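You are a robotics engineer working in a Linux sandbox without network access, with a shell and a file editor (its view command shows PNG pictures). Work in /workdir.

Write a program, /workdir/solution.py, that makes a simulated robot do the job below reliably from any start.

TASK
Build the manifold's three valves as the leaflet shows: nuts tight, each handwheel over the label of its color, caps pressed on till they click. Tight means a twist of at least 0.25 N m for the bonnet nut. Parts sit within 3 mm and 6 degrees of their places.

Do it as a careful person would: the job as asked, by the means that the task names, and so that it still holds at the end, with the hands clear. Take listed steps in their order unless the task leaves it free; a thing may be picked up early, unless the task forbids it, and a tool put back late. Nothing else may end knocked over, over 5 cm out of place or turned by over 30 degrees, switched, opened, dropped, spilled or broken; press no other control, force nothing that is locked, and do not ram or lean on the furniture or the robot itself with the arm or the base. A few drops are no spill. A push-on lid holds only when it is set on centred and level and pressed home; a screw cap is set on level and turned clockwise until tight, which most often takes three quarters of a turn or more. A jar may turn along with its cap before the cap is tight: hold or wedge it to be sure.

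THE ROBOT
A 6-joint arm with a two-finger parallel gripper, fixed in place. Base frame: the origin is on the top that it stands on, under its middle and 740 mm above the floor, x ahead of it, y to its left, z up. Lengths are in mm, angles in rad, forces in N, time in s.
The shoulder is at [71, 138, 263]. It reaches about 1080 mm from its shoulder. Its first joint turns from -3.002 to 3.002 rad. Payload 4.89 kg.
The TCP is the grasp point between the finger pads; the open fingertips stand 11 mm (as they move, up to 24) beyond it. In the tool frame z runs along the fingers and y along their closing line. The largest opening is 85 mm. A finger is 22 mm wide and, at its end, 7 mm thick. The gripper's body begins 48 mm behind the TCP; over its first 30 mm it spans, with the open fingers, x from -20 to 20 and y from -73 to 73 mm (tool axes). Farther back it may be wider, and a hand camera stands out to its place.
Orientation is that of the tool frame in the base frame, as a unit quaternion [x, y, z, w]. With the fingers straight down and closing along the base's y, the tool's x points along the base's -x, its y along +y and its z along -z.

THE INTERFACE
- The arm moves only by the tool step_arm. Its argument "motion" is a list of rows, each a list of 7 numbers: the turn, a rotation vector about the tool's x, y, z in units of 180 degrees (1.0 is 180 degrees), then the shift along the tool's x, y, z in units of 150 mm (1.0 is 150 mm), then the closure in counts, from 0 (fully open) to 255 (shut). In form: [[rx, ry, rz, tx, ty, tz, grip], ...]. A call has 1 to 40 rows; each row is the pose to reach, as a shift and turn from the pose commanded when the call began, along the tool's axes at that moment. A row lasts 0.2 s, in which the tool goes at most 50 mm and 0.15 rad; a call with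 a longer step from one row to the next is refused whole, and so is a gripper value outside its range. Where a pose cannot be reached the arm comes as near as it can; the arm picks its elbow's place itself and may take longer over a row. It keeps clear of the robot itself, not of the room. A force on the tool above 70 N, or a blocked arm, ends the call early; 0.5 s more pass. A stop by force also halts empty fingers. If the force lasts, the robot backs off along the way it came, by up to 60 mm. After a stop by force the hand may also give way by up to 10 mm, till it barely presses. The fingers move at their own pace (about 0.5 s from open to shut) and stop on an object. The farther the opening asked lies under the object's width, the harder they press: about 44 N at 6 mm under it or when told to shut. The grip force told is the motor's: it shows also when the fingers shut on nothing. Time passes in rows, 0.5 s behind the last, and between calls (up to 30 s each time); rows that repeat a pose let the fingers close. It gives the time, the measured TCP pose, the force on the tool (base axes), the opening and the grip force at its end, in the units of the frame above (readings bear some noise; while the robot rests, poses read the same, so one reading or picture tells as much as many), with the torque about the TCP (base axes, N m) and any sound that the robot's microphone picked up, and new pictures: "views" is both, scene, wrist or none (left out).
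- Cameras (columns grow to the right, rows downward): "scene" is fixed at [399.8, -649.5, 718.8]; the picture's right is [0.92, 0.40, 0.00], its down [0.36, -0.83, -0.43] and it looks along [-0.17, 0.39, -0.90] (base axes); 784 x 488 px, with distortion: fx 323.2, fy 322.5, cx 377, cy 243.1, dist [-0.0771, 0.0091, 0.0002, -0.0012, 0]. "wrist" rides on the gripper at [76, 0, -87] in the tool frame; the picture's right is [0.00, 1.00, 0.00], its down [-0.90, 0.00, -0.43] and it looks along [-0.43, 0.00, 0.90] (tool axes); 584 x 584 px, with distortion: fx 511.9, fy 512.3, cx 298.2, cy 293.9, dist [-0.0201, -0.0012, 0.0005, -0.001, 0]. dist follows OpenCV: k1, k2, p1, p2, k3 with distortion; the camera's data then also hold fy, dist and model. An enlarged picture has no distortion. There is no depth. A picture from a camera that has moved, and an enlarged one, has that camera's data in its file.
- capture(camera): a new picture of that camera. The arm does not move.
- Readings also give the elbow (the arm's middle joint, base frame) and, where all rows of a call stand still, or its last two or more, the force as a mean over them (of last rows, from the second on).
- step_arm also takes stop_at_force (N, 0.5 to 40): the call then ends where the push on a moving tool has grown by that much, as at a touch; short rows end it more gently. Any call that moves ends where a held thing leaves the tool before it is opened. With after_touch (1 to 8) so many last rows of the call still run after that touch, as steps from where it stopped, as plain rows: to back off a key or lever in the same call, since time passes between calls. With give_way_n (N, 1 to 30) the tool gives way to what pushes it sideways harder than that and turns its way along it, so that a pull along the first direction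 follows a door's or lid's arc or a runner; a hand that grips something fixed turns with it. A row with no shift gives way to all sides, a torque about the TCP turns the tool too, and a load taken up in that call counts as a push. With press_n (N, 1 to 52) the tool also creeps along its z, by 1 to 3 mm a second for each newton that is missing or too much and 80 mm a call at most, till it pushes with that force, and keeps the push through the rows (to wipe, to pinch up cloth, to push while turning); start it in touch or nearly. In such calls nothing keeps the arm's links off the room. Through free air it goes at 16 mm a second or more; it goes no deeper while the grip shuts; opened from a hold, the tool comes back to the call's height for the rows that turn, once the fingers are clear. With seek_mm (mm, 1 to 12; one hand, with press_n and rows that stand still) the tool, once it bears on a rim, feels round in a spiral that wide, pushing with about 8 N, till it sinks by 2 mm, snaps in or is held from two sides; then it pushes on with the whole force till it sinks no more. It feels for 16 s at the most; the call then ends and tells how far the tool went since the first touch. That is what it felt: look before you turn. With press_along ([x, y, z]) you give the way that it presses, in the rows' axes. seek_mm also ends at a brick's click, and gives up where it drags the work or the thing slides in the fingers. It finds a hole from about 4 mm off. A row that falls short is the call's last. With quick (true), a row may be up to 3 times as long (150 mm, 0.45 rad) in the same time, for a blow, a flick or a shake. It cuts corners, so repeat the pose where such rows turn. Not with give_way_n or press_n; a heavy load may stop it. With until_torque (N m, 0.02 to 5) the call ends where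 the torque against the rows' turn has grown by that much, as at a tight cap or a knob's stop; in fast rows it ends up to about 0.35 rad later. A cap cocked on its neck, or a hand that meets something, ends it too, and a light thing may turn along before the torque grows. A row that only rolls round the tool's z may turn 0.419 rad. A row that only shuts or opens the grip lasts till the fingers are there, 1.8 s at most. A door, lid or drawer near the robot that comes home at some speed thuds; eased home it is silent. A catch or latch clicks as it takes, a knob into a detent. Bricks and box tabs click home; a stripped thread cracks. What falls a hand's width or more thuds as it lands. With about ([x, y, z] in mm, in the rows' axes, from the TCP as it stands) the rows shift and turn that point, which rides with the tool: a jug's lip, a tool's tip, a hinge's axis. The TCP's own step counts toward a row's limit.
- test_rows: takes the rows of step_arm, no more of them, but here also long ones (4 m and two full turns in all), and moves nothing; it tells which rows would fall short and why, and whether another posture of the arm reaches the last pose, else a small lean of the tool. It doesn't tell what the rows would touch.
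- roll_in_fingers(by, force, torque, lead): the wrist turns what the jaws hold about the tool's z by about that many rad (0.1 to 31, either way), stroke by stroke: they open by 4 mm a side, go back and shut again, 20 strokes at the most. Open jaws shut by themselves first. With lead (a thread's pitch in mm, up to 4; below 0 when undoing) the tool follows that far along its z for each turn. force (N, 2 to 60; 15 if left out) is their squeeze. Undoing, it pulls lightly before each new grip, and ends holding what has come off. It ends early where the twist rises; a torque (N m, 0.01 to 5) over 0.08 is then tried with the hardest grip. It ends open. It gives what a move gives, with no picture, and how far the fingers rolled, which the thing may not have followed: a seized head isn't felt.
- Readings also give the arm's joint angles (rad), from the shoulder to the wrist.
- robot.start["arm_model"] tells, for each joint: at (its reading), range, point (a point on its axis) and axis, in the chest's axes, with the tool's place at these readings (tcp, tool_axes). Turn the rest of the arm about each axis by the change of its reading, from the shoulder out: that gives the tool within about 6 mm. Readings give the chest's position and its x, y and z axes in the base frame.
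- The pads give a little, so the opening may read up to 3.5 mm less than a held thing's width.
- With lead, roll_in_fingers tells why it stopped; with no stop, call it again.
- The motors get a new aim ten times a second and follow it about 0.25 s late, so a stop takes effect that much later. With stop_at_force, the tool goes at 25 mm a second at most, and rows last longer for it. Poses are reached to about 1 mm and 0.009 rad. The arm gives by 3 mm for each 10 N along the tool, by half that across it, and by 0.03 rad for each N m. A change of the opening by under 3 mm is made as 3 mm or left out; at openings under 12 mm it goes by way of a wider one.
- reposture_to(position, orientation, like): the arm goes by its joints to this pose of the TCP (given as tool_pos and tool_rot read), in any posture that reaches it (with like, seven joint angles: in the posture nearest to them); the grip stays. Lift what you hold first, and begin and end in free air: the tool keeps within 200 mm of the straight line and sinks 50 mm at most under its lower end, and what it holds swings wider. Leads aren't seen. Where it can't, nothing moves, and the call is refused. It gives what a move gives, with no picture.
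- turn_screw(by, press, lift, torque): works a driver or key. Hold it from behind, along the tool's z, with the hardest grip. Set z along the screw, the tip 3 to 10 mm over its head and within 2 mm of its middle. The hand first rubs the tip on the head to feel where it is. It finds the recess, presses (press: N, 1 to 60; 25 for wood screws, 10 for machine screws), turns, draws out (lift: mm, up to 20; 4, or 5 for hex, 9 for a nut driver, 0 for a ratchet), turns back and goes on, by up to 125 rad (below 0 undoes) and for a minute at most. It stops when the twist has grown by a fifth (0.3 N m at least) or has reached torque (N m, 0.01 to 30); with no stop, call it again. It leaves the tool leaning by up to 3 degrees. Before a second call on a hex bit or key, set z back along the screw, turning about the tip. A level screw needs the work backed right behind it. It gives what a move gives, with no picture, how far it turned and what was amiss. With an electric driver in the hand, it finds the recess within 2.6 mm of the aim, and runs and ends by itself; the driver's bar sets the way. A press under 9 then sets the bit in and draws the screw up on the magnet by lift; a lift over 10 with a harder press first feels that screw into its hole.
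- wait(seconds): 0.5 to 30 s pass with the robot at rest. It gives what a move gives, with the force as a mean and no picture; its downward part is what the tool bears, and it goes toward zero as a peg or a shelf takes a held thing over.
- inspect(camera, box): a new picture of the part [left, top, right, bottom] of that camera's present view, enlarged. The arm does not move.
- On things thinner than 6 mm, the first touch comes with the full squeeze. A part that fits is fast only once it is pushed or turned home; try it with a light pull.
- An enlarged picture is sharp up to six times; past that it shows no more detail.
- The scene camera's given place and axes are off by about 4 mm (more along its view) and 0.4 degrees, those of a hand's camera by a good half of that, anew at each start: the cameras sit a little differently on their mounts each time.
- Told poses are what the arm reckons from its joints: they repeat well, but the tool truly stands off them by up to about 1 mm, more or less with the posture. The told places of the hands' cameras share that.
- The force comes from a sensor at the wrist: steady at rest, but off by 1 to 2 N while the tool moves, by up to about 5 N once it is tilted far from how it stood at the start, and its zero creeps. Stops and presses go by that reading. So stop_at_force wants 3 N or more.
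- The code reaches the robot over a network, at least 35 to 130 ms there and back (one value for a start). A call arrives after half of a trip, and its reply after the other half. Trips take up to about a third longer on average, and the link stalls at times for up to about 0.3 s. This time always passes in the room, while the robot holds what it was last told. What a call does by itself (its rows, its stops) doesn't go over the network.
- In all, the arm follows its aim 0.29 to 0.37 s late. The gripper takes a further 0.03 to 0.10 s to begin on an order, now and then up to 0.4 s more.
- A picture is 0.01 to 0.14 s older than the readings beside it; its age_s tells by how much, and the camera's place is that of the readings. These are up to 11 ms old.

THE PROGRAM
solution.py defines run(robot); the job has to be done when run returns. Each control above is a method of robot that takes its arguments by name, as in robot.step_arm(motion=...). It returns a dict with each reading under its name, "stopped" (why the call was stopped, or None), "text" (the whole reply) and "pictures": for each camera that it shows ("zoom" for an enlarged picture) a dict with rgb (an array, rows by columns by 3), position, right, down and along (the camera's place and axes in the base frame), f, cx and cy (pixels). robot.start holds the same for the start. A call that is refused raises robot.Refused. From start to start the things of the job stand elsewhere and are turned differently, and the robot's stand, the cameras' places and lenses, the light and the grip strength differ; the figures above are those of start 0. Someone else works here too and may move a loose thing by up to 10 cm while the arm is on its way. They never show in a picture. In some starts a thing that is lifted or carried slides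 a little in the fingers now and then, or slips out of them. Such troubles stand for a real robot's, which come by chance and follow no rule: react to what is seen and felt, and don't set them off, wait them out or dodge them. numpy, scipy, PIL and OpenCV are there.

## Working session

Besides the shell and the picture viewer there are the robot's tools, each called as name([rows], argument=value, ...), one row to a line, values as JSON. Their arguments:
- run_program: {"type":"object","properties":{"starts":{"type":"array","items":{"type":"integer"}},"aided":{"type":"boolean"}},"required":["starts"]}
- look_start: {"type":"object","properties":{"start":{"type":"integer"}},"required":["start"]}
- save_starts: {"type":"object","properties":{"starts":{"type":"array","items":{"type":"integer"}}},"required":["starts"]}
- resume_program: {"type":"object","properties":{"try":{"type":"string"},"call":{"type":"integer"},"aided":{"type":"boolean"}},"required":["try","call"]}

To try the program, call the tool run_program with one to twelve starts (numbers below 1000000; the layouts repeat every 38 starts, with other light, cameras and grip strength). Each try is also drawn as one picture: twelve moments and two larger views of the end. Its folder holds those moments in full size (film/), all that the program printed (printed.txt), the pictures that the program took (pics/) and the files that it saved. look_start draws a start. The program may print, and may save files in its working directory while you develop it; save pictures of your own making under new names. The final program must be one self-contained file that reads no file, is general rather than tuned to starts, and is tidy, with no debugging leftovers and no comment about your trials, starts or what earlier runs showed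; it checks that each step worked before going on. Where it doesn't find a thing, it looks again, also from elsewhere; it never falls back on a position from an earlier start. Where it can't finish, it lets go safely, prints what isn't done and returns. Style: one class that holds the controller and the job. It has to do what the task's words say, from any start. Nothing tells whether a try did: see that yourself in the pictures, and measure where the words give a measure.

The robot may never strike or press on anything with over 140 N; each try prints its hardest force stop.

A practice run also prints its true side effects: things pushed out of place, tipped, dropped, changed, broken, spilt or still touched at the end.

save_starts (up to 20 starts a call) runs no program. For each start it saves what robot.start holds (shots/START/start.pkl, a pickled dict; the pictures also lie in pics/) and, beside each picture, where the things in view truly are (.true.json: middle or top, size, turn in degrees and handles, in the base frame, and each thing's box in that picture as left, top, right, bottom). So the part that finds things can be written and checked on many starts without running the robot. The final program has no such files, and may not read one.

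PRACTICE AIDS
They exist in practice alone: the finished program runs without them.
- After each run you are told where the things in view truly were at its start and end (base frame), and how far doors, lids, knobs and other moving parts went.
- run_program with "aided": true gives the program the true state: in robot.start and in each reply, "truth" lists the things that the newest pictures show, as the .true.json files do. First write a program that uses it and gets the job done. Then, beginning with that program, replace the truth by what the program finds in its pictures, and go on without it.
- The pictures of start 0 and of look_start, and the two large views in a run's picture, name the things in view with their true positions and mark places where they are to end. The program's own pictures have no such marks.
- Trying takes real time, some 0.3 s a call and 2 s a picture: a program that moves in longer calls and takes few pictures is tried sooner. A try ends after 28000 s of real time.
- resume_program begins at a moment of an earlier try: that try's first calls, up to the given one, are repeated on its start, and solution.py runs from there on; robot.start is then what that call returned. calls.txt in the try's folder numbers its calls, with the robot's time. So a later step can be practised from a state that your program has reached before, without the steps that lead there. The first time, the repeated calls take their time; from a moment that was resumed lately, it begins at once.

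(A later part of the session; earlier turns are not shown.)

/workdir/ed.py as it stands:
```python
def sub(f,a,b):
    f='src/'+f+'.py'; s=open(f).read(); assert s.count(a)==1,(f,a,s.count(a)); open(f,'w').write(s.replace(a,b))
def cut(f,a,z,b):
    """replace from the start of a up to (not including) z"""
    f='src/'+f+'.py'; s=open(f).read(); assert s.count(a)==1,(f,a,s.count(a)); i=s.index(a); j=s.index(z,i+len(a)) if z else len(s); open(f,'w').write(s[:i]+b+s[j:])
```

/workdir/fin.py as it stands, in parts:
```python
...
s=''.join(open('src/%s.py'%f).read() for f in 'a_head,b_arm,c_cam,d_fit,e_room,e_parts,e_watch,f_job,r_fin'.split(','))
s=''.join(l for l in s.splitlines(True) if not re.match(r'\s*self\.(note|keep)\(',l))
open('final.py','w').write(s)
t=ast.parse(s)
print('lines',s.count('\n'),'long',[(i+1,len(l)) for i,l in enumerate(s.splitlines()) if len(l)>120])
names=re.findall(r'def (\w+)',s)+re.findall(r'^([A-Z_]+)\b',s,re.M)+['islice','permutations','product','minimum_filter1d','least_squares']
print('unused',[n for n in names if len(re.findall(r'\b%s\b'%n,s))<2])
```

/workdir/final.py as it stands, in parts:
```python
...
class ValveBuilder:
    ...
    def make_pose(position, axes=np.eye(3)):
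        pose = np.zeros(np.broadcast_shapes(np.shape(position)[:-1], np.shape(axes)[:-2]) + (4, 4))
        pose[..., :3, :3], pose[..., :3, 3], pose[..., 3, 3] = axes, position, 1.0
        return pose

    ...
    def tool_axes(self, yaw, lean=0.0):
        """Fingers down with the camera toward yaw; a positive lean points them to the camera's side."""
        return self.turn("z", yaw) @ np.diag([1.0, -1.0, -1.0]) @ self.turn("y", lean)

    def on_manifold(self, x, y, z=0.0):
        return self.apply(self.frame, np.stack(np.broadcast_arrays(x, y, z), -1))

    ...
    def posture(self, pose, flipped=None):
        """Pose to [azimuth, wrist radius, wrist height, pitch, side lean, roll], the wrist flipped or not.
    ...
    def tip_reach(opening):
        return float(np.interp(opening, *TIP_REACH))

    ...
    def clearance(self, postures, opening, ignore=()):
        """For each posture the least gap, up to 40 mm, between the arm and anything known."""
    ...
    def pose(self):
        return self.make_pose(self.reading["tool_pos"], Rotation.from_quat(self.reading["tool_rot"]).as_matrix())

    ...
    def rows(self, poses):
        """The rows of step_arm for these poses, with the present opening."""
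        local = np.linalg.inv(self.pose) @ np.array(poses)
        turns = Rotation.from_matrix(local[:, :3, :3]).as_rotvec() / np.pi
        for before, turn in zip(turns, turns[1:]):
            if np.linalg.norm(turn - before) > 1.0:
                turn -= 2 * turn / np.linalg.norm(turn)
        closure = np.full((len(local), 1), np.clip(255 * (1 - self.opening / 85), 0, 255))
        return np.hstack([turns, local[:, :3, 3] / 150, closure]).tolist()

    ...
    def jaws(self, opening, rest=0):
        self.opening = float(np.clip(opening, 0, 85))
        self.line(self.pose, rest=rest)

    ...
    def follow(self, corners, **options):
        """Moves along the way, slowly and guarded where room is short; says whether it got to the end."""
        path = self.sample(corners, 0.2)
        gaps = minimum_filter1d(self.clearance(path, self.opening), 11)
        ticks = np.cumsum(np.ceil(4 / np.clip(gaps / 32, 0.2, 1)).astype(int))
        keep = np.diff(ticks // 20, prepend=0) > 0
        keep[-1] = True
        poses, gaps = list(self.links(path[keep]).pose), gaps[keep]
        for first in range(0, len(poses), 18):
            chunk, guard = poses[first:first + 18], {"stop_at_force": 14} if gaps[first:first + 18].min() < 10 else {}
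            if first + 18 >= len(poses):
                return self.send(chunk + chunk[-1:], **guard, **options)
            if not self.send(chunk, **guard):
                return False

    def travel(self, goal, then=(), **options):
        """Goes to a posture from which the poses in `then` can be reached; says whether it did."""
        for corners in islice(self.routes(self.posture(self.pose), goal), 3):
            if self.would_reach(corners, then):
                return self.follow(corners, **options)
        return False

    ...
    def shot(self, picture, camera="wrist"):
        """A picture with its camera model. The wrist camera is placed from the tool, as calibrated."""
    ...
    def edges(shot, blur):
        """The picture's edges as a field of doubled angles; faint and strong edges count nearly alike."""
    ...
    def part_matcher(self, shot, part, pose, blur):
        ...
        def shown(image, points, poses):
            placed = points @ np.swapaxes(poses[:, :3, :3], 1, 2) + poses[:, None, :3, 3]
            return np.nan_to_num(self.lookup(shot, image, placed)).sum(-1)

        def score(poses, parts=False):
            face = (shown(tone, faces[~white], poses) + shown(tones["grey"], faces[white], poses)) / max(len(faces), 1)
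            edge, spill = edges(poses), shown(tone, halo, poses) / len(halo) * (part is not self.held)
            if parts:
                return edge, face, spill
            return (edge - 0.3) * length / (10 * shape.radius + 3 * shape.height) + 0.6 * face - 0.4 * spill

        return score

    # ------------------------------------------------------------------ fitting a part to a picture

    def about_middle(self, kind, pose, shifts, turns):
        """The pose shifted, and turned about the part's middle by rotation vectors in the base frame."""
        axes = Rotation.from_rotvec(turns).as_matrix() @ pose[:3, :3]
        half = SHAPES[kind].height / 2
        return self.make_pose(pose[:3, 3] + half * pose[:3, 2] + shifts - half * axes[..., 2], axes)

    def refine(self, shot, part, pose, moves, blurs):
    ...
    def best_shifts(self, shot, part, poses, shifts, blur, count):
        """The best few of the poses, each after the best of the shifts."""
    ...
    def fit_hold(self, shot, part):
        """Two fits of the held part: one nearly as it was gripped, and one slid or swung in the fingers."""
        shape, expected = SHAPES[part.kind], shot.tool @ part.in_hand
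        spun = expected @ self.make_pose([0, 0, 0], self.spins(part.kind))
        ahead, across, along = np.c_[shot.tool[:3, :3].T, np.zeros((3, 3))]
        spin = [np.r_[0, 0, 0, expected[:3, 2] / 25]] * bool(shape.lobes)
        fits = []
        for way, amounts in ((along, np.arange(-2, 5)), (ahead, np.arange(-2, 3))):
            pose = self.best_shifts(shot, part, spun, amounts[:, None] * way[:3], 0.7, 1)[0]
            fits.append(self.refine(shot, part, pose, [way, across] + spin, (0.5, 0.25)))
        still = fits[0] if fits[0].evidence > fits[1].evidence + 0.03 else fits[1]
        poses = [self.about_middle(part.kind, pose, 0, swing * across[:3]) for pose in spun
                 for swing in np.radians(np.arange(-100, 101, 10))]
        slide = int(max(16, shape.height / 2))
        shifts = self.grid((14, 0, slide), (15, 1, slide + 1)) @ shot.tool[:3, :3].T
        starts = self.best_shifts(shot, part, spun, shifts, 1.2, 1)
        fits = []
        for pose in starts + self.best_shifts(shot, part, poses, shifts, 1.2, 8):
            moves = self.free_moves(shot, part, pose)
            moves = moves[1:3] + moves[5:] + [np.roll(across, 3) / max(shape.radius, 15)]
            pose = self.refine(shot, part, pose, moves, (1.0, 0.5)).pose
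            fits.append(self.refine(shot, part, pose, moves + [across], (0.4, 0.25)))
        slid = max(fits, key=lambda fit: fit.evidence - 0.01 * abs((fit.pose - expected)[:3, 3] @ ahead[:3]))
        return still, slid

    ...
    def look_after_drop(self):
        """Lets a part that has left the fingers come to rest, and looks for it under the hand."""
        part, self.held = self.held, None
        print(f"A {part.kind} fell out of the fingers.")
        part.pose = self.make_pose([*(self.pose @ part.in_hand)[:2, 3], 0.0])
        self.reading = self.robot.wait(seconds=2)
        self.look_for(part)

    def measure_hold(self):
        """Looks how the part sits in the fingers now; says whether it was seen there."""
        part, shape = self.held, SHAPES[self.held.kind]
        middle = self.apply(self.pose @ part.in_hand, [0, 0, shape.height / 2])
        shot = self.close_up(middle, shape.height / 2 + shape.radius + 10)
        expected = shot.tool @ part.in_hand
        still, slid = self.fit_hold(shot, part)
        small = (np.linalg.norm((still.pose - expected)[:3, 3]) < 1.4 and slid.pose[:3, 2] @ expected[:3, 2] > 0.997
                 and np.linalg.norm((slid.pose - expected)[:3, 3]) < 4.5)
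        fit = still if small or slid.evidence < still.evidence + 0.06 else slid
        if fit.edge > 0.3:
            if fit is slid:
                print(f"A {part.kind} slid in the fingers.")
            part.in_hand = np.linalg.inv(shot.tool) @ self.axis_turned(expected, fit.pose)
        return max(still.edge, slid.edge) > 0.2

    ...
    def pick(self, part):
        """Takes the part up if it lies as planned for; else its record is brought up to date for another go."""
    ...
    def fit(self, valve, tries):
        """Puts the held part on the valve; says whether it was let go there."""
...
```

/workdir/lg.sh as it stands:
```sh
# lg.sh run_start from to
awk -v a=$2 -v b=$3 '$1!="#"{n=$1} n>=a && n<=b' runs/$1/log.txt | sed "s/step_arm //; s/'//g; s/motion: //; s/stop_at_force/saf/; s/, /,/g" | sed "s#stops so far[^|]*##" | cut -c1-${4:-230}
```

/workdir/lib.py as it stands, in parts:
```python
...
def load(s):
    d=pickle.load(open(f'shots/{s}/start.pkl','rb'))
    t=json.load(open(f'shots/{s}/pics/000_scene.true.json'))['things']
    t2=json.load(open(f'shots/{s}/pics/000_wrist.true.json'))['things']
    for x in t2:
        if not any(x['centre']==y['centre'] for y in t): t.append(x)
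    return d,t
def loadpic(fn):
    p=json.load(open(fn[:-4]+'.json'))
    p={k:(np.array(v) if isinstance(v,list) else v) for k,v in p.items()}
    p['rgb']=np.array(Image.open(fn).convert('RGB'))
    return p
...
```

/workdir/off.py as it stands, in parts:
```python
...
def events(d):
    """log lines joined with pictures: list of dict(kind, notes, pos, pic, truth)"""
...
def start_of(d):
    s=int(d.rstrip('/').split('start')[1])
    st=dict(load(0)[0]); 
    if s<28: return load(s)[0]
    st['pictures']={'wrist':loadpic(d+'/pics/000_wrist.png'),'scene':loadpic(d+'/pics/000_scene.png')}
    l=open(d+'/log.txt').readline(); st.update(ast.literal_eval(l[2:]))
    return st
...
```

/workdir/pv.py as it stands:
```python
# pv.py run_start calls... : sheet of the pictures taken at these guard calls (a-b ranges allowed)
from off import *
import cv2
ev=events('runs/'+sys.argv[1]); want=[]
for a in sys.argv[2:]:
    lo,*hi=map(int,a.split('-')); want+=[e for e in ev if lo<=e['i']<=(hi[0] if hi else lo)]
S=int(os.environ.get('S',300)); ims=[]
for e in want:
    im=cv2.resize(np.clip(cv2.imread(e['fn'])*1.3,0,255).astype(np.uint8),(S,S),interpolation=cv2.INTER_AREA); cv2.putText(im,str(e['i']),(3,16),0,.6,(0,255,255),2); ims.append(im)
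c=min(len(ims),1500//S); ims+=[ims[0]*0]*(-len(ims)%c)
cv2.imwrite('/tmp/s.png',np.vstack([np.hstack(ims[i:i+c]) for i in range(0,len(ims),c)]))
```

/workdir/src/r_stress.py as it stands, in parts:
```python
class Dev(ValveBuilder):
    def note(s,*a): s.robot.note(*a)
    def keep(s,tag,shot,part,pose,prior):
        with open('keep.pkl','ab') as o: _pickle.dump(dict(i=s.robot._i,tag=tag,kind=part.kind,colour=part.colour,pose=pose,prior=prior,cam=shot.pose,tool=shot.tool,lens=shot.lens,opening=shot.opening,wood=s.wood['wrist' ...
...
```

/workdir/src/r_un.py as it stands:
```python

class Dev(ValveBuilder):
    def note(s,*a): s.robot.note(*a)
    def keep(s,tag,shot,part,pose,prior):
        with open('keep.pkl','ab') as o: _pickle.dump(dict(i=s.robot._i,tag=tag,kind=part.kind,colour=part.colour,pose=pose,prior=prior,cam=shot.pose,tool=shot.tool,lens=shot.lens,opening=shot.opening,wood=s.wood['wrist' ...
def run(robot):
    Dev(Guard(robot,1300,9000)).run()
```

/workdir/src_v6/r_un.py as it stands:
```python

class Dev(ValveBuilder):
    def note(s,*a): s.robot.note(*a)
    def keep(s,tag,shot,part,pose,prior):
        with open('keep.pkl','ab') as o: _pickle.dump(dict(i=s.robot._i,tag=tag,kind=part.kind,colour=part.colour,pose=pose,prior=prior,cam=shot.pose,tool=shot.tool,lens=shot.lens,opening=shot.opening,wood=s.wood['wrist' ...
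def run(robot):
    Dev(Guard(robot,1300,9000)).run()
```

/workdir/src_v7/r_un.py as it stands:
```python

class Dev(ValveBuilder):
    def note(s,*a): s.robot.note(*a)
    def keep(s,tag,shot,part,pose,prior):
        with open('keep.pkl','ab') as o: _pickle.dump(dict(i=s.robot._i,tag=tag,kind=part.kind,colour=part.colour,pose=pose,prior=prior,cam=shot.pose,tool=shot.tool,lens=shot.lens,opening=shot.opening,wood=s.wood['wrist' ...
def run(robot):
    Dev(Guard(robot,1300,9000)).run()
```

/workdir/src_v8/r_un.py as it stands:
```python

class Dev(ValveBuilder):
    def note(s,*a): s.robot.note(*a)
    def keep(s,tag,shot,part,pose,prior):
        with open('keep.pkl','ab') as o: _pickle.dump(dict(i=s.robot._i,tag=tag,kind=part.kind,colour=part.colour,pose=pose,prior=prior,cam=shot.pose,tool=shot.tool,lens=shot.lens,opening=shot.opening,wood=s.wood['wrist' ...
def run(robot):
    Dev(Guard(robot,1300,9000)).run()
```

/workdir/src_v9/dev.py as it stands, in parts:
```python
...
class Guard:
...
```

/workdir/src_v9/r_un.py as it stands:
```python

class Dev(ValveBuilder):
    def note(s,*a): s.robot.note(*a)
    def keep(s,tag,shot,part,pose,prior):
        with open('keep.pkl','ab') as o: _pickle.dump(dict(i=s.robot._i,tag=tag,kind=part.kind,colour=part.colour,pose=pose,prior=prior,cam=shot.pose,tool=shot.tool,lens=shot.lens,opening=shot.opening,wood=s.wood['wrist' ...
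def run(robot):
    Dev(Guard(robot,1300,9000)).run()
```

```bash
cd /workdir; grep -B7 -m1 "80 N" runs/045_start64/log.txt | sed "s/step_arm //; s/'//g; s/motion: //; s/stop_at_force/saf/; s/, /,/g" | cut -c1-250; echo; for s in 64 61 62 65 60; do grep -B2 "^# SLID" runs/045_start$s/log.txt | grep -v "SLID\|^--" | sed "s/inspect.*//; s/, /,/g; s/# hold//" | paste - - | sed "s/^/$s /"; done; echo; grep -h -A6 "^# rake" runs/045_*/log.txt | grep "press_n" | sed "s/step_arm //; s/'//g; s/motion: //; s/press_along.*give_way_n//; s/, /,/g" | cut -c1-150
```

```text
# station False 52.5 [-1.63,184.25,77.3,0.0,0.0,0.02] 0.0 [0.0,0.0,75.0]
400 test_rows {15}  every row is in reach
401 {14,views: wrist} 975.1 [179.3,-290.4,97.6] [0.1,-0.2,1.0] [0.02,0.03,0.0] 68.0 0.0 
402 inspect {camera: wrist,box: [178,164,411,397]}  2.50 times; it has an f,cx and cy of its own
# examine wheel [178.46,-290.6,0.0] 1.0 [0.68,0.86,0.0,0.99,0.98] [178.46,-290.09,0.75] 1.0
403 {2} 977.1 [178.1,-290.4,86.8] [0.4,-0.4,0.7] [0.06,0.07,0.0] 68.0 0.0 
404 {13,saf: 6} 980.4 [178.4,-291.5,22.7] [0.9,-0.5,0.7] [0.07,0.14,-0.01] 68.0 0.0 
405 {2} 981.9 [178.4,-291.1,24.1] [0.1,-1.2,0.5] [0.17,0.03,0.0] 0.0 28.1 stops so far: 1,the hardest at 80 N|stopped in row 2: the force on the tool passed its limit at 80 N (the readings are from after the stop); the commanded pose is now the measu

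64 117 	 cap [-0.08,0.04,-0.0,0.0,0.61,0.62] [-1.56,0.4,6.28,12.32,0.52,0.69]
64 480 	 cap [0.14,-0.01,0.0,0.0,0.77,0.61] [-7.09,0.87,20.67,27.64,0.55,0.71]
64 592 	 cap [-0.17,0.0,-0.0,0.0,0.75,0.61] [-8.8,-1.11,22.86,28.44,0.59,0.75]
64 619 	 cap [0.13,-0.06,-0.0,0.0,0.77,0.61] [-7.24,-1.01,21.17,28.37,0.58,0.74]
61 93 	 cap [0.32,0.06,-0.0,0.0,0.6,0.62] [0.23,0.41,8.81,26.83,0.39,0.68]
61 176 	 cartridge [3.34,0.6,-0.0,0.0,0.04,0.11] [-1.31,-0.03,25.64,1.27,0.55,0.67]
61 504 	 cap [0.5,0.0,0.0,0.0,0.76,0.62] [-6.47,-1.06,25.08,36.37,0.53,0.72]
61 526 	 cap [0.21,0.07,-0.0,0.0,0.77,0.6] [-8.11,0.48,24.69,30.49,0.55,0.72]
61 607 	 cap [1.91,-0.12,-0.0,0.0,0.58,0.46] [0.98,-0.09,0.89,3.04,0.77,0.56]
61 759 	 cap [0.22,0.0,-0.0,0.0,0.81,0.6] [-8.63,-1.33,25.31,29.54,0.57,0.7]
61 779 	 cap [-0.03,0.09,-0.0,0.0,0.73,0.6] [-10.48,-1.56,27.67,29.76,0.59,0.76]
61 803 	 cap [-2.55,0.08,0.0,0.0,0.51,0.62] [-12.72,-0.1,18.82,18.39,0.42,0.69]
62 115 	 cap [0.25,0.13,-0.0,0.0,0.61,0.6] [-0.78,0.62,10.58,27.52,0.4,0.67]
62 557 	 cap [-2.09,-0.01,0.0,0.0,0.59,0.54] [-3.14,-0.18,14.0,35.84,0.56,0.7]
65 499 	 cap [-0.08,0.25,-0.0,0.0,0.51,0.5] [-4.01,0.25,16.43,29.94,0.56,0.73]
65 578 	 cap [0.66,0.09,0.0,0.0,0.71,0.59] [-8.48,-0.47,25.46,29.95,0.55,0.74]
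65 600 	 cap [-0.5,-0.32,0.0,0.0,0.51,0.5] [-4.13,-0.26,15.44,29.25,0.57,0.71]
60 131 	 cap [0.2,0.03,0.0,0.0,0.56,0.59] [-0.14,0.24,8.29,25.84,0.38,0.65]
60 542 	 cap [0.07,0.59,-0.0,0.0,0.5,0.5] [-1.6,0.09,14.59,35.31,0.56,0.72]
60 601 	 cap [0.22,0.12,0.0,0.0,0.74,0.64] [-7.54,1.08,22.02,28.57,0.57,0.74]
60 623 	 cap [0.13,0.46,0.0,0.0,0.47,0.47] [-2.31,0.18,15.51,35.23,0.57,0.72]
60 693 	 cap [-0.49,-0.06,-0.0,0.0,0.73,0.61] [-7.57,-0.6,20.77,28.18,0.56,0.74]

145 {23,press_n: 6,: 15} 236.0 [398.6,-386.5,24.1] [1.6,-3.6,7.1] [-0.24,0.21,0.03] 0.0 28.1 
153 {23,press_n: 6,: 15} 260.1 [501.4,-509.8,39.8] [-1.9,0.6,6.1] [-0.05,0.18,0.02] 0.0 25.8 
162 {23,press_n: 6,: 15} 283.9 [225.8,-254.9,39.8] [-1.3,1.4,5.8] [-0.25,0.26,0.04] 0.0 28.3 
678 {23,press_n: 6,: 15} 1553.8 [443.6,-421.9,23.8] [-3.0,0.8,7.2] [-0.04,0.32,-0.03] 0.0 28.2 
145 {23,press_n: 6,: 15} 225.6 [638.3,-65.6,23.9] [3.4,-2.4,6.6] [-0.05,0.07,0.0] 0.0 29.1 
153 {23,press_n: 6,: 15} 247.7 [615.2,-135.9,39.8] [-2.4,0.5,5.4] [-0.01,0.02,-0.01] 0.0 25.9 
161 {23,press_n: 6,: 15} 269.3 [289.8,-161.7,39.3] [1.5,-1.7,7.0] [-0.01,0.05,0.03] 0.0 29.0 
132 {23,press_n: 6,: 15} 181.8 [365.9,-439.8,24.0] [-0.7,-3.9,6.6] [-0.06,0.01,0.02] 0.0 31.1 
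139 {23,press_n: 6,: 15} 202.8 [446.0,-628.5,39.6] [-3.8,0.6,7.6] [-0.14,-0.06,-0.03] 0.0 29.0 
148 {23,press_n: 6,: 15} 225.5 [175.1,-323.5,39.3] [-2.0,0.0,5.2] [0.03,-0.01,0.0] 0.0 28.3 
134 {23,press_n: 6,: 15} 209.5 [521.5,-12.5,39.4] [0.8,-1.0,5.1] [-0.1,-0.07,-0.02] 0.0 25.5 
142 {23,press_n: 6,: 15} 230.9 [632.9,6.7,40.1] [-2.3,-0.7,5.2] [0.1,0.07,-0.01] 0.0 24.7 
150 {23,press_n: 6,: 15} 251.0 [317.2,60.8,39.8] [-0.3,-0.6,7.7] [-0.36,0.02,0.06] 0.0 25.1 
129 {23,press_n: 6,: 15} 198.1 [185.6,613.6,39.5] [-2.3,0.7,5.5] [-0.14,-0.01,0.01] 0.0 20.6 
137 {23,press_n: 6,: 15} 220.8 [401.6,691.8,24.1] [1.0,-3.9,7.1] [-0.09,-0.07,0.03] 0.0 24.6 
145 {23,press_n: 6,: 15} 243.0 [318.0,336.2,39.5] [-2.5,0.0,6.3] [-0.06,-0.03,0.01] 0.0 21.1 
```

```bash
cd /workdir; sh lg.sh 045_start64 405 424 230; grep "^405 " runs/045_start64/log.txt | cut -c200-; S=370 python3 pv.py 045_start64 402 409-412 480
```

```text
405 {2} 981.9 [178.4,-291.1,24.1] [0.1,-1.2,0.5] [0.17,0.03,0.0] 0.0 28.1 |stopped in row 2: the force on the tool passed its limit at 80 N (the readings are from after the stop); the commanded pose is now the measured one
# MISGRIP 0.0
406 {1} 983.3 [178.4,-290.9,23.9] [0.5,-0.1,-0.1] [0.03,0.09,-0.03] 67.5 0.1 
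# NOTHELD
407 {11} 986.2 [178.3,-290.9,98.4] [0.9,-0.1,0.1] [0.01,0.15,-0.03] 67.5 0.0 
# pick wheel [178.46,-290.6,0.0] 1.0
# station False 52.5 [-1.63,183.72,77.3,0.0,0.0,1.42] 0.0 [0.0,0.0,75.0]
408 test_rows {12}  every row is in reach
409 {13,views: wrist} 990.3 [178.4,-290.6,98.6] [0.8,0.1,0.1] [0.01,0.12,-0.02] 67.5 0.0 
410 inspect {camera: wrist,box: [0,252,232,484]}  2.49 times; it has an f,cx and cy of its own
# examine wheel [125.22,-201.35,25.22] -0.0 [0.13,0.96,0.0,0.54,0.49] [122.15,-197.5,18.38] 0.09
# identify wheel [125.22,-201.35,25.22] -0.0 [0.13,0.96,0.0,0.54]
# MOVED wheel [178.46,-290.6,0.0]
411 test_rows {9}  every row is in reach
412 {10,views: wrist} 995.2 [161.8,-316.4,312.9] [0.0,-0.2,0.0] [0.05,-0.03,-0.05] 67.5 0.0 
413 inspect {camera: wrist,box: [120,196,243,319]}  4.73 times; it has an f,cx and cy of its own
# examine wheel [112.99,-215.57,-0.0] 1.0 [0.46,0.78,0.0,0.68,0.68] [112.11,-215.33,-3.93] 1.0
# identify wheel [112.99,-215.57,-0.0] 1.0 [0.46,0.78,0.0,0.68]
# pick wheel [112.99,-215.57,-0.0] 1.0
# station False 52.5 [-1.72,307.0,76.23,-0.61,-0.15,-0.21] 36.0 [4.65,-43.84,60.68]
414 test_rows {7}  every row is in reach
415 {7,views: wrist} 999.9 [117.7,-262.9,85.6] [0.2,1.5,1.4] [-0.34,-0.03,0.01] 67.5 0.0 
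416 inspect {camera: wrist,box: [184,181,413,410]}  2.54 times; it has an f,cx and cy of its own
# examine wheel [112.83,-216.1,0.0] 1.0 [0.56,0.81,0.0,0.81,0.82] [112.9,-216.27,0.42] 1.0
417 {2} 1001.9 [117.3,-257.2,76.7] [0.1,0.7,1.4] [-0.26,-0.05,-0.01] 67.5 0.1 
418 {13,saf: 6} 1005.2 [113.2,-219.6,25.2] [-0.6,1.2,0.6] [-0.23,-0.13,-0.09] 67.5 0.0 
419 {2} 1007.0 [113.2,-219.7,25.3] [-0.9,1.2,1.0] [-0.28,-0.16,-0.09] 51.2 34.9 
420 {11} 1010.0 [118.0,-264.1,86.1] [0.5,0.8,0.6] [-0.23,0.02,0.0] 51.2 34.5 
# SETDOWN 0 0.64
421 test_rows {26}  every row is in reach
422 {18} 1015.1 [457.3,-309.6,104.2] [0.6,1.3,1.1] [-0.31,-0.03,0.11] 51.2 34.6 
423 {15} 1018.8 [619.2,20.1,87.0] [1.1,1.3,-0.1] [-0.26,0.13,0.12] 51.2 34.4 
424 inspect {camera: wrist,box: [119,227,475,584]}  1.62 times; it has an f,cx and cy of its own
# hold wheel [0.4,-0.06,0.0,0.0,0.76,1.03] [0.08,-0.08,0.36,0.11,0.76,1.04]
# still
N (the readings are from after the stop); the commanded pose is now the measured one
```

View /tmp/s.png

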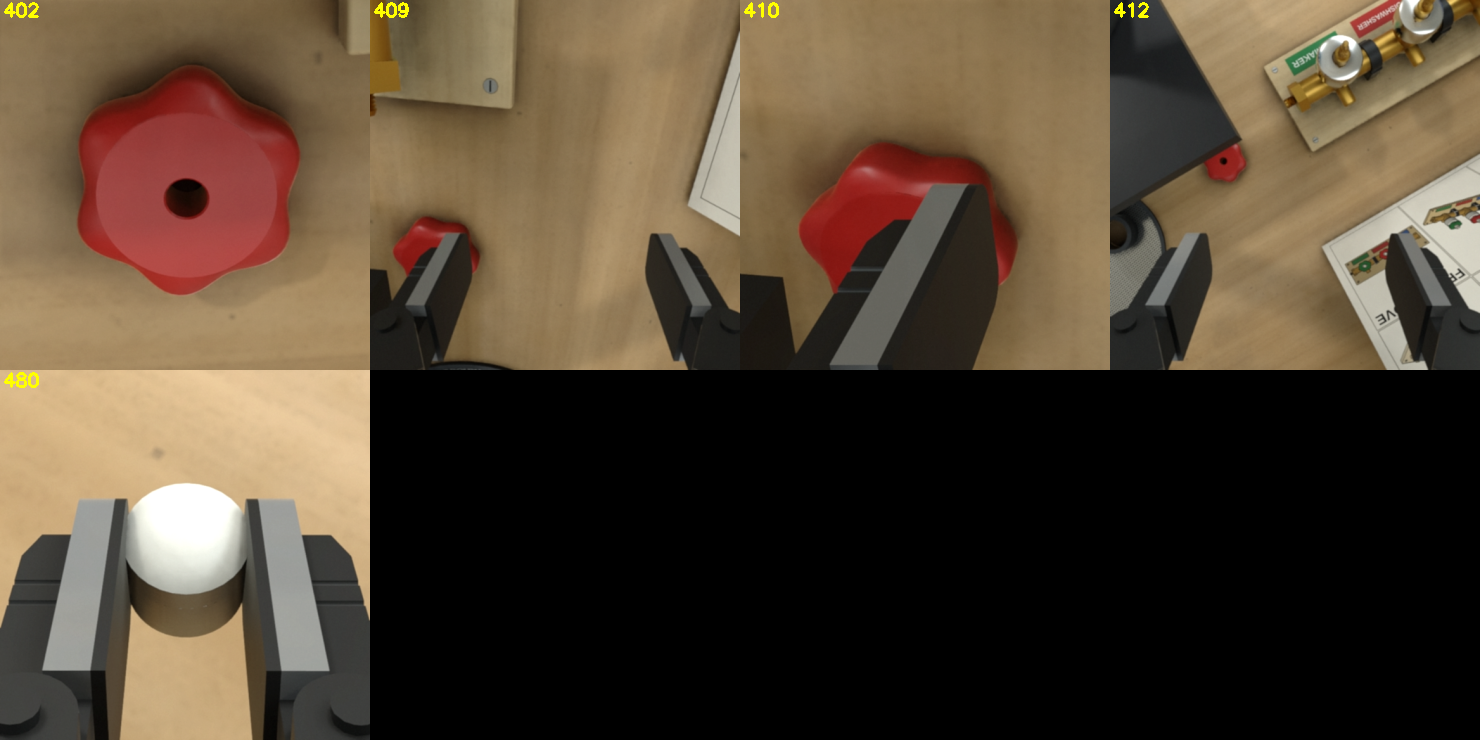

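```bash
cd /workdir; sed -n '403,407p' runs/045_start64/calls.txt | cut -c1-200; cat > solution.py <<'EOF'
def run(robot):
    r=robot.step_arm(motion=[[0,0,0,0,0,0,255]]*2,views='wrist')
    print(r['width'],r['force'],r['stopped'])
EOF
```

```text
403 977.1 s step_arm
404 980.4 s step_arm
405 981.9 s step_arm
406 983.3 s step_arm
407 986.2 s step_arm
```

resume_program(try="045_start64", call=404)

```text
start 64: the program ran to its end; ended at 982 s after 1 calls; force stops 1, the hardest at 80 N; side effects: none; picture: runs/046_start64/film.png
truly, at the start (base frame, mm): valve cartridge middle [419.0, -90.0, 32.0], turned -29.0 degrees; chrome cover middle [184.0, -73.0, 11.0], turned -132.0 degrees; blue handwheel middle [81.0, -384.0, 8.0], turned 116.0 degrees; valve cartridge middle [464.0, -39.0, 32.0], turned -50.0 degrees; chrome cover middle [434.0, -315.0, 11.0], turned 120.0 degrees; red handwheel middle [179.0, -291.0, 8.0], turned 22.0 degrees; valve cartridge middle [423.0, 16.0, 32.0], turned -59.0 degrees; chrome cover middle [296.0, -309.0, 11.0], turned -178.0 degrees; green handwheel middle [319.0, 12.0, 8.0], turned -137.0 degrees; bonnet nut middle [742.0, -176.0, 8.0], turned -103.0 degrees; stem cap middle [682.0, -62.0, 8.0], turned 162.0 degrees; bonnet nut middle [588.0, 7.0, 8.0], turned 64.0 degrees; stem cap middle [367.0, -317.0, 8.0], turned -116.0 degrees; bonnet nut middle [652.0, -192.0, 8.0], turned 109.0 degrees; stem cap middle [167.0, -181.0, 8.0], turned -82.0 degrees
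truly, at the end (base frame, mm): chrome cover middle [280.0, -199.0, 85.0], turned -172.0 degrees; blue handwheel middle [470.0, -200.0, 114.0], turned 170.0 degrees; valve cartridge middle [375.0, -200.0, 98.0], turned -80.0 degrees; chrome cover middle [470.0, -199.0, 85.0], turned 130.0 degrees; red handwheel middle [113.0, -216.0, 8.0], turned 21.0 degrees; chrome cover middle [375.0, -200.0, 85.0], turned -158.0 degrees; green handwheel middle [318.0, 56.0, 8.0], turned -137.0 degrees; stem cap middle [682.0, -62.0, 8.0], turned 162.0 degrees; stem cap middle [520.0, -12.0, 8.0], turned 66.0 degrees; stem cap middle [579.0, -74.0, 9.0], turned 45.0 degrees; leaflet middle [375.0, -469.0, 133.0], turned 180.0 degrees; cartridge holder middle [590.0, -240.0, 9.0], turned 180.0 degrees
0.0 [0.1, -1.2, 0.5] stopped in row 2: the force on the tool passed its limit at 80 N (the readings are from after the stop); the commanded pose is now the measured one
```

```bash
cd /workdir; cat > solution.py <<'EOF'
def run(robot):
    for g in (53,53,53):
        r=robot.step_arm(motion=[[0,0,0,0,0,0,g]]*2,views='wrist')
        print(r['time_s'],r['width'],r['force'],r['stopped'])
    for g in (105,255):
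        r=robot.step_arm(motion=[[0,0,0,0,0,0,g]]*2,views='wrist')
        print(r['time_s'],r['width'],r['force'],r['stopped'])
EOF
```

```text
(no output)
```

resume_program(try="045_start64", call=404)

```text
start 64: the program ran to its end; ended at 986 s after 5 calls; force stops 1, the hardest at 70 N; side effects: none; picture: runs/047_start64/film.png
truly, at the start (base frame, mm): valve cartridge middle [419.0, -90.0, 32.0], turned -29.0 degrees; chrome cover middle [184.0, -73.0, 11.0], turned -132.0 degrees; blue handwheel middle [81.0, -384.0, 8.0], turned 116.0 degrees; valve cartridge middle [464.0, -39.0, 32.0], turned -50.0 degrees; chrome cover middle [434.0, -315.0, 11.0], turned 120.0 degrees; red handwheel middle [179.0, -291.0, 8.0], turned 22.0 degrees; valve cartridge middle [423.0, 16.0, 32.0], turned -59.0 degrees; chrome cover middle [296.0, -309.0, 11.0], turned -178.0 degrees; green handwheel middle [319.0, 12.0, 8.0], turned -137.0 degrees; bonnet nut middle [742.0, -176.0, 8.0], turned -103.0 degrees; stem cap middle [682.0, -62.0, 8.0], turned 162.0 degrees; bonnet nut middle [588.0, 7.0, 8.0], turned 64.0 degrees; stem cap middle [367.0, -317.0, 8.0], turned -116.0 degrees; bonnet nut middle [652.0, -192.0, 8.0], turned 109.0 degrees; stem cap middle [167.0, -181.0, 8.0], turned -82.0 degrees
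truly, at the end (base frame, mm): chrome cover middle [280.0, -199.0, 85.0], turned -172.0 degrees; blue handwheel middle [470.0, -200.0, 114.0], turned 170.0 degrees; valve cartridge middle [375.0, -200.0, 98.0], turned -80.0 degrees; chrome cover middle [470.0, -199.0, 85.0], turned 130.0 degrees; red handwheel middle [113.0, -216.0, 8.0], turned 21.0 degrees; chrome cover middle [375.0, -200.0, 85.0], turned -158.0 degrees; green handwheel middle [318.0, 56.0, 8.0], turned -137.0 degrees; stem cap middle [682.0, -62.0, 8.0], turned 162.0 degrees; stem cap middle [520.0, -12.0, 8.0], turned 66.0 degrees; stem cap middle [579.0, -74.0, 9.0], turned 45.0 degrees; leaflet middle [375.0, -469.0, 133.0], turned 180.0 degrees; cartridge holder middle [590.0, -240.0, 9.0], turned 180.0 degrees
981.5 68.0 [0.7, -0.5, 0.7] None
982.5 68.0 [0.7, -0.5, 0.8] None
983.6 68.0 [0.8, -0.4, 0.7] None
984.9 50.0 [0.7, -0.8, 0.7] None
986.1 0.0 [0.2, -1.5, 0.2] stopped in row 2: the force on the tool passed its limit at 70 N (the readings are from after the stop); the commanded pose is now the measured one
```

```bash
cd /workdir; rm -rf src_v10; cp -r src src_v10; cat > /tmp/e.py <<'EOF'
from ed import *
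sub('e_parts','''            edge, spill = edges(poses), shown(tone, halo, poses) / len(halo) * (part is not self.held)
            if parts:
                return edge, face, spill
            return (edge - 0.3) * length / (10 * shape.radius + 3 * shape.height) + 0.6 * face - 0.4 * spill

        return score
''','''            edge, spill = edges(poses), shown(tone, halo, poses) / len(halo) * (part is not self.held)
            if parts:
                return edge, face, spill
            doubt = 0.08 * self.off_pads(shot, shape, poses) if part is self.held else 0.4 * spill
            return (edge - 0.3) * length / (10 * shape.radius + 3 * shape.height) + 0.6 * face - doubt

        return score

    def off_pads(self, shot, shape, poses):
        """For each pose of a held part, how far it lies beyond where the pads could still pinch it."""
        local = np.linalg.inv(shot.tool) @ poses
        x, _, z = np.moveaxis(local[:, :3, 3:] + local[:, :3, 2:3] * np.linspace(2, shape.height - 2, 9), 1, 0)
        beyond = np.hypot(np.clip(np.abs(x) - 11, 0, None), np.clip(z - self.tip_reach(shot.opening), 0, None))
        return np.clip(beyond.min(1) - 6 * shape.lobes, 0, None)
''')
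sub('e_watch','''        fit = still if small or slid.evidence < still.evidence + 0.06 else slid
''','''        fit = still if small or slid.evidence < still.evidence + 0.06 or slid.edge < still.edge else slid
''')
EOF
PYTHONPATH=. python3 /tmp/e.py; cat > t34.py <<'EOF'
import sys; sys.argv=[0,'src_v10']
from t31 import *
def two(d):
    class Rb: start=start_of(d)
    b=New(Rb); fn={e['i']:e['fn'] for e in events(d)}; ks=[]; out=[]
    with open(d+'/keep.pkl','rb') as f:
        while True:
            try: ks.append(pickle.load(f))
            except EOFError: break
    for k in ks:
        was=np.linalg.norm((k['pose']-k['prior'])[:3,3])
        if k['i'] not in fn or k['tag']!='hold' or not (was>2 or (k['kind']=='cap' and '045' in d)): continue
        sh=b.shot(loadpic(fn[k['i']])); sh.pose,sh.tool,sh.opening=k['cam'],k['tool'],k['opening']; b.wood['wrist']=k['wood']
        p=Record(kind=k['kind'],colour=k['colour'],pose=k['prior']); b.held=p; p.in_hand=np.linalg.inv(sh.tool)@k['prior']
        a,c=b.fit_hold(sh,p); e=k['prior']
        small=np.linalg.norm((a.pose-e)[:3,3])<1.4 and c.pose[:3,2]@e[:3,2]>.997 and np.linalg.norm((c.pose-e)[:3,3])<4.5
        f=a if small or c.evidence<a.evidence+.06 or c.edge<a.edge else c
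        ch=np.linalg.norm((f.pose-k['pose'])[:3,3])
        out.append((d[5:],k['i'],k['kind'],round(was),'slid' if f is c else 'still',np.round((f.pose-e)[:3,3]@sh.tool[:3,:3],1).tolist(),round(np.degrees(np.arccos(min(1,f.pose[:3,2]@e[:3,2])))),np.round([a.edge,a.evidence,c.edge,c.evidence],2).tolist(),round(ch,1)))
    return out
R=sum(Pool(2).map(two,sorted(glob.glob('runs/045_*')+glob.glob('runs/042_*')+glob.glob('runs/039_*')+['runs/044_start64'])),[])
print(len(R),'unchanged',sum(r[-1]<1 for r in R),'of them slid',sum(r[-1]<1 and r[4]=='slid' for r in R))
for r in R:
    if r[-1]>=1 or (r[2]=='cap' and r[4]=='slid'): print(*r)
EOF
OMP_NUM_THREADS=1 timeout 570 python3 t34.py
```

```text
96 unchanged 56 of them slid 7
042_start61 94 cartridge 18 slid [13.9, -0.6, 20.6] 20 [0.02, 0.09, 0.54, 0.72] 13.9
042_start61 104 cartridge 21 slid [20.0, -0.1, 13.2] 31 [0.04, 0.18, 0.54, 0.73] 24.6
042_start61 117 cartridge 20 slid [34.5, 0.3, 2.7] 57 [-0.05, 0.08, 0.48, 0.69] 40.1
042_start61 175 cartridge 4 slid [-0.7, -0.1, 5.1] 0 [0.57, 0.68, 0.62, 0.74] 1.4
042_start62 118 cartridge 11 slid [-0.3, -0.1, 12.0] 0 [0.13, 0.28, 0.62, 0.77] 1.3
044_start64 404 cap 21 still [0.1, -0.1, 0.0] 0 [0.64, 0.59, 0.66, 0.6] 20.6
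045_start33 100 cap 6 still [0.1, 0.0, -0.0] 0 [0.64, 0.68, 0.6, 0.74] 6.1
045_start60 131 cap 8 still [0.2, 0.0, 0.0] 0 [0.56, 0.59, 0.44, 0.63] 8.3
045_start60 134 cap 1 slid [-1.5, 0.3, -1.6] 14 [0.37, 0.3, 0.47, 0.68] 2.4
045_start60 542 cap 15 slid [0.1, 0.1, 1.0] 6 [0.5, 0.5, 0.73, 0.66] 13.7
045_start60 545 cap 0 slid [1.6, 0.0, -13.5] 30 [0.54, 0.4, 0.7, 0.63] 13.6
045_start60 601 cap 23 still [0.2, 0.1, 0.0] 0 [0.74, 0.64, 0.76, 0.66] 23.4
045_start60 604 cap 0 slid [7.8, -1.0, -21.9] 28 [0.55, -0.21, 0.7, 0.7] 23.3
045_start60 623 cap 16 slid [-0.4, 0.1, 12.2] 35 [0.47, 0.47, 0.52, 0.67] 3.9
045_start60 693 cap 22 still [-0.5, -0.1, 0.0] 0 [0.73, 0.61, 0.78, 0.63] 22.0
045_start60 696 cap 0 slid [7.0, 0.6, -20.3] 27 [0.55, -0.11, 0.77, 0.63] 21.5
045_start61 93 cap 9 still [0.3, 0.1, 0.0] 0 [0.6, 0.62, 0.45, 0.66] 8.8
045_start61 96 cap 0 slid [3.7, -0.4, -7.4] 1 [0.13, 0.38, 0.39, 0.67] 8.2
045_start61 504 cap 26 still [0.5, 0.0, -0.0] 0 [0.76, 0.62, 0.77, 0.63] 26.0
045_start61 526 cap 26 still [0.2, 0.1, -0.0] 0 [0.77, 0.6, 0.8, 0.62] 26.1
045_start61 529 cap 0 slid [7.9, -0.5, -23.8] 29 [0.5, -0.37, 0.79, 0.63] 25.1
045_start61 607 cap 1 slid [1.1, -0.1, 0.8] 3 [0.58, 0.46, 0.77, 0.56] 0.1
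045_start61 759 cap 27 still [0.2, -0.0, 0.0] 0 [0.81, 0.6, 0.83, 0.61] 26.8
045_start61 762 cap 0 slid [8.8, 1.3, -24.9] 29 [0.53, -0.45, 0.8, 0.63] 26.5
045_start61 779 cap 30 still [-0.0, 0.1, 0.0] 0 [0.73, 0.6, 0.78, 0.63] 29.6
045_start61 803 cap 23 still [-2.5, 0.1, 0.0] 0 [0.51, 0.62, 0.56, 0.64] 21.4
045_start62 115 cap 11 still [0.3, 0.1, 0.0] 0 [0.61, 0.6, 0.48, 0.64] 10.6
045_start62 118 cap 0 slid [-0.2, -0.1, -4.2] 15 [0.16, 0.26, 0.46, 0.67] 4.2
045_start62 557 cap 14 still [-2.1, -0.0, 0.0] 0 [0.59, 0.54, 0.55, 0.68] 14.0
045_start64 117 cap 6 still [-0.1, 0.0, 0.0] 0 [0.61, 0.62, 0.52, 0.68] 6.5
045_start64 480 cap 22 still [0.1, -0.0, -0.0] 0 [0.77, 0.61, 0.81, 0.64] 21.9
045_start64 592 cap 25 still [-0.2, 0.0, -0.0] 0 [0.75, 0.61, 0.78, 0.63] 24.5
045_start64 595 cap 0 slid [8.3, 1.2, -22.2] 27 [0.52, -0.26, 0.77, 0.64] 23.7
045_start64 619 cap 22 still [0.1, -0.1, -0.0] 0 [0.77, 0.61, 0.81, 0.64] 22.4
045_start64 622 cap 0 slid [7.2, 0.9, -20.7] 27 [0.55, -0.11, 0.8, 0.65] 22.0
045_start65 499 cap 17 slid [-0.2, -0.0, 0.9] 5 [0.51, 0.5, 0.79, 0.66] 16.0
045_start65 502 cap 1 slid [3.8, -0.2, -15.4] 25 [0.55, 0.23, 0.76, 0.63] 15.9
045_start65 578 cap 27 still [0.7, 0.1, 0.0] 0 [0.71, 0.59, 0.77, 0.62] 27.1
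045_start65 581 cap 0 slid [8.7, 0.5, -25.0] 31 [0.51, -0.49, 0.75, 0.57] 26.4
045_start65 600 cap 16 slid [-0.6, 0.0, 0.9] 5 [0.51, 0.5, 0.77, 0.66] 14.9
045_start65 603 cap 0 slid [3.4, 0.3, -14.4] 24 [0.56, 0.31, 0.76, 0.61] 14.8
```

```bash
cd /workdir; cat > /tmp/e.py <<'EOF'
from ed import *
sub('e_parts','starts = self.best_shifts(shot, part, spun, shifts, 1.2, 1)','starts = [still.pose] + self.best_shifts(shot, part, spun, shifts, 1.2, 1)')
sub('e_parts','''        slid = max(fits, key=lambda fit: fit.evidence - 0.01 * abs((fit.pose - expected)[:3, 3] @ ahead[:3]))
''','''        slid = max(fits, key=lambda fit: fit.evidence + 0.3 * fit.edge
                   - 0.01 * abs((fit.pose - expected)[:3, 3] @ ahead[:3]))
''')
EOF
PYTHONPATH=. python3 /tmp/e.py; OMP_NUM_THREADS=1 timeout 570 python3 t34.py | grep -v "cap [0-9]* still" | cut -c1-110
```

```text
96 unchanged 56 of them slid 8
042_start61 94 cartridge 18 slid [13.9, -0.6, 20.6] 20 [0.02, 0.09, 0.54, 0.72] 13.9
042_start61 104 cartridge 21 slid [20.0, -0.1, 13.2] 31 [0.04, 0.18, 0.54, 0.73] 24.6
042_start61 117 cartridge 20 slid [34.5, 0.3, 2.7] 57 [-0.05, 0.08, 0.48, 0.69] 40.1
042_start61 175 cartridge 4 slid [-0.7, -0.1, 5.1] 0 [0.57, 0.68, 0.62, 0.74] 1.4
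045_start60 134 cap 1 slid [-1.5, 0.3, -1.6] 14 [0.37, 0.3, 0.47, 0.68] 2.4
045_start60 542 cap 15 slid [0.1, 0.1, 1.0] 6 [0.5, 0.5, 0.73, 0.66] 13.7
045_start60 545 cap 0 slid [1.6, 0.0, -13.5] 30 [0.54, 0.4, 0.7, 0.63] 13.6
045_start60 604 cap 0 slid [7.8, -1.0, -21.9] 28 [0.55, -0.21, 0.7, 0.7] 23.3
045_start60 623 cap 16 slid [-0.0, 0.1, 1.0] 5 [0.47, 0.47, 0.74, 0.65] 14.6
045_start60 626 cap 0 slid [2.1, -0.1, -14.3] 30 [0.56, 0.43, 0.72, 0.62] 14.5
045_start60 696 cap 0 slid [7.0, 0.6, -20.3] 27 [0.55, -0.11, 0.77, 0.63] 21.5
045_start61 96 cap 0 slid [3.0, -0.3, -6.1] 1 [0.13, 0.38, 0.39, 0.67] 6.8
045_start61 529 cap 0 slid [7.9, -0.5, -23.8] 29 [0.5, -0.37, 0.79, 0.63] 25.1
045_start61 607 cap 1 slid [1.1, -0.1, 0.8] 3 [0.58, 0.46, 0.77, 0.56] 0.1
045_start61 762 cap 0 slid [8.8, 1.3, -24.9] 29 [0.53, -0.45, 0.8, 0.63] 26.5
045_start62 118 cap 0 slid [-0.2, -0.1, -4.2] 15 [0.16, 0.26, 0.46, 0.67] 4.2
045_start64 595 cap 0 slid [8.3, 1.2, -22.2] 27 [0.52, -0.26, 0.77, 0.64] 23.7
045_start64 622 cap 0 slid [7.2, 0.9, -20.7] 27 [0.55, -0.11, 0.8, 0.65] 22.0
045_start65 499 cap 17 slid [-0.2, -0.0, 0.9] 5 [0.51, 0.5, 0.79, 0.66] 16.0
045_start65 502 cap 1 slid [3.8, -0.2, -15.4] 25 [0.55, 0.23, 0.76, 0.63] 15.9
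045_start65 581 cap 0 slid [8.7, 0.5, -25.0] 31 [0.51, -0.49, 0.75, 0.57] 26.4
045_start65 600 cap 16 slid [-0.6, 0.0, 0.9] 5 [0.51, 0.5, 0.77, 0.66] 14.9
045_start65 603 cap 0 slid [3.4, 0.3, -14.4] 24 [0.56, 0.31, 0.76, 0.61] 14.8
```

```bash
cd /workdir; (sed -n '1,/^def run/p' src/r_un.py | sed '$d'; cat <<'EOF'
class Stress(Dev):
    def prepare(s):
        super().prepare()
        rng=np.random.default_rng(int(abs(s.robot.start['tool_pos'][0])*10))
        for kind in ('cartridge','nut','cover','wheel','cap','cap'):
            c=[p for p in s.parts if p.kind==kind and p.pose[2,2]>0.9]
            if not c: continue
            s.pick(c[rng.integers(len(c))])
            if s.held is None: continue
            for _ in range(40):
                pose=s.make_pose(s.on_manifold(rng.uniform(-220,220),rng.uniform(-170,-90),rng.uniform(130,180)),s.tool_axes(rng.uniform(0,6.28),rng.uniform(0,1.0)))
                po=s.posture(pose,False)
                if s.clearance(po[None],60)[0]>20 and s.travel(po): break
            s.jaws(70); s.note('STRESS drop',kind,s.pose[:3,3]); s.look_after_drop()
        s.note('STRESSED',*[p.kind+str(round(p.pose[2,2])) for p in s.parts]); print('--')
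def run(robot):
    Stress(Guard(robot,1800,12000)).run()
EOF
) > src/r_stress.py; sh m.sh r_stress; python3 -c "import solution; print(solution.Stress)"; python3 fin.py; rm -rf src_v11; cp -r src src_v11
```

```text
<class 'solution.Stress'>
lines 1777 long []
unused ['__init__']
```

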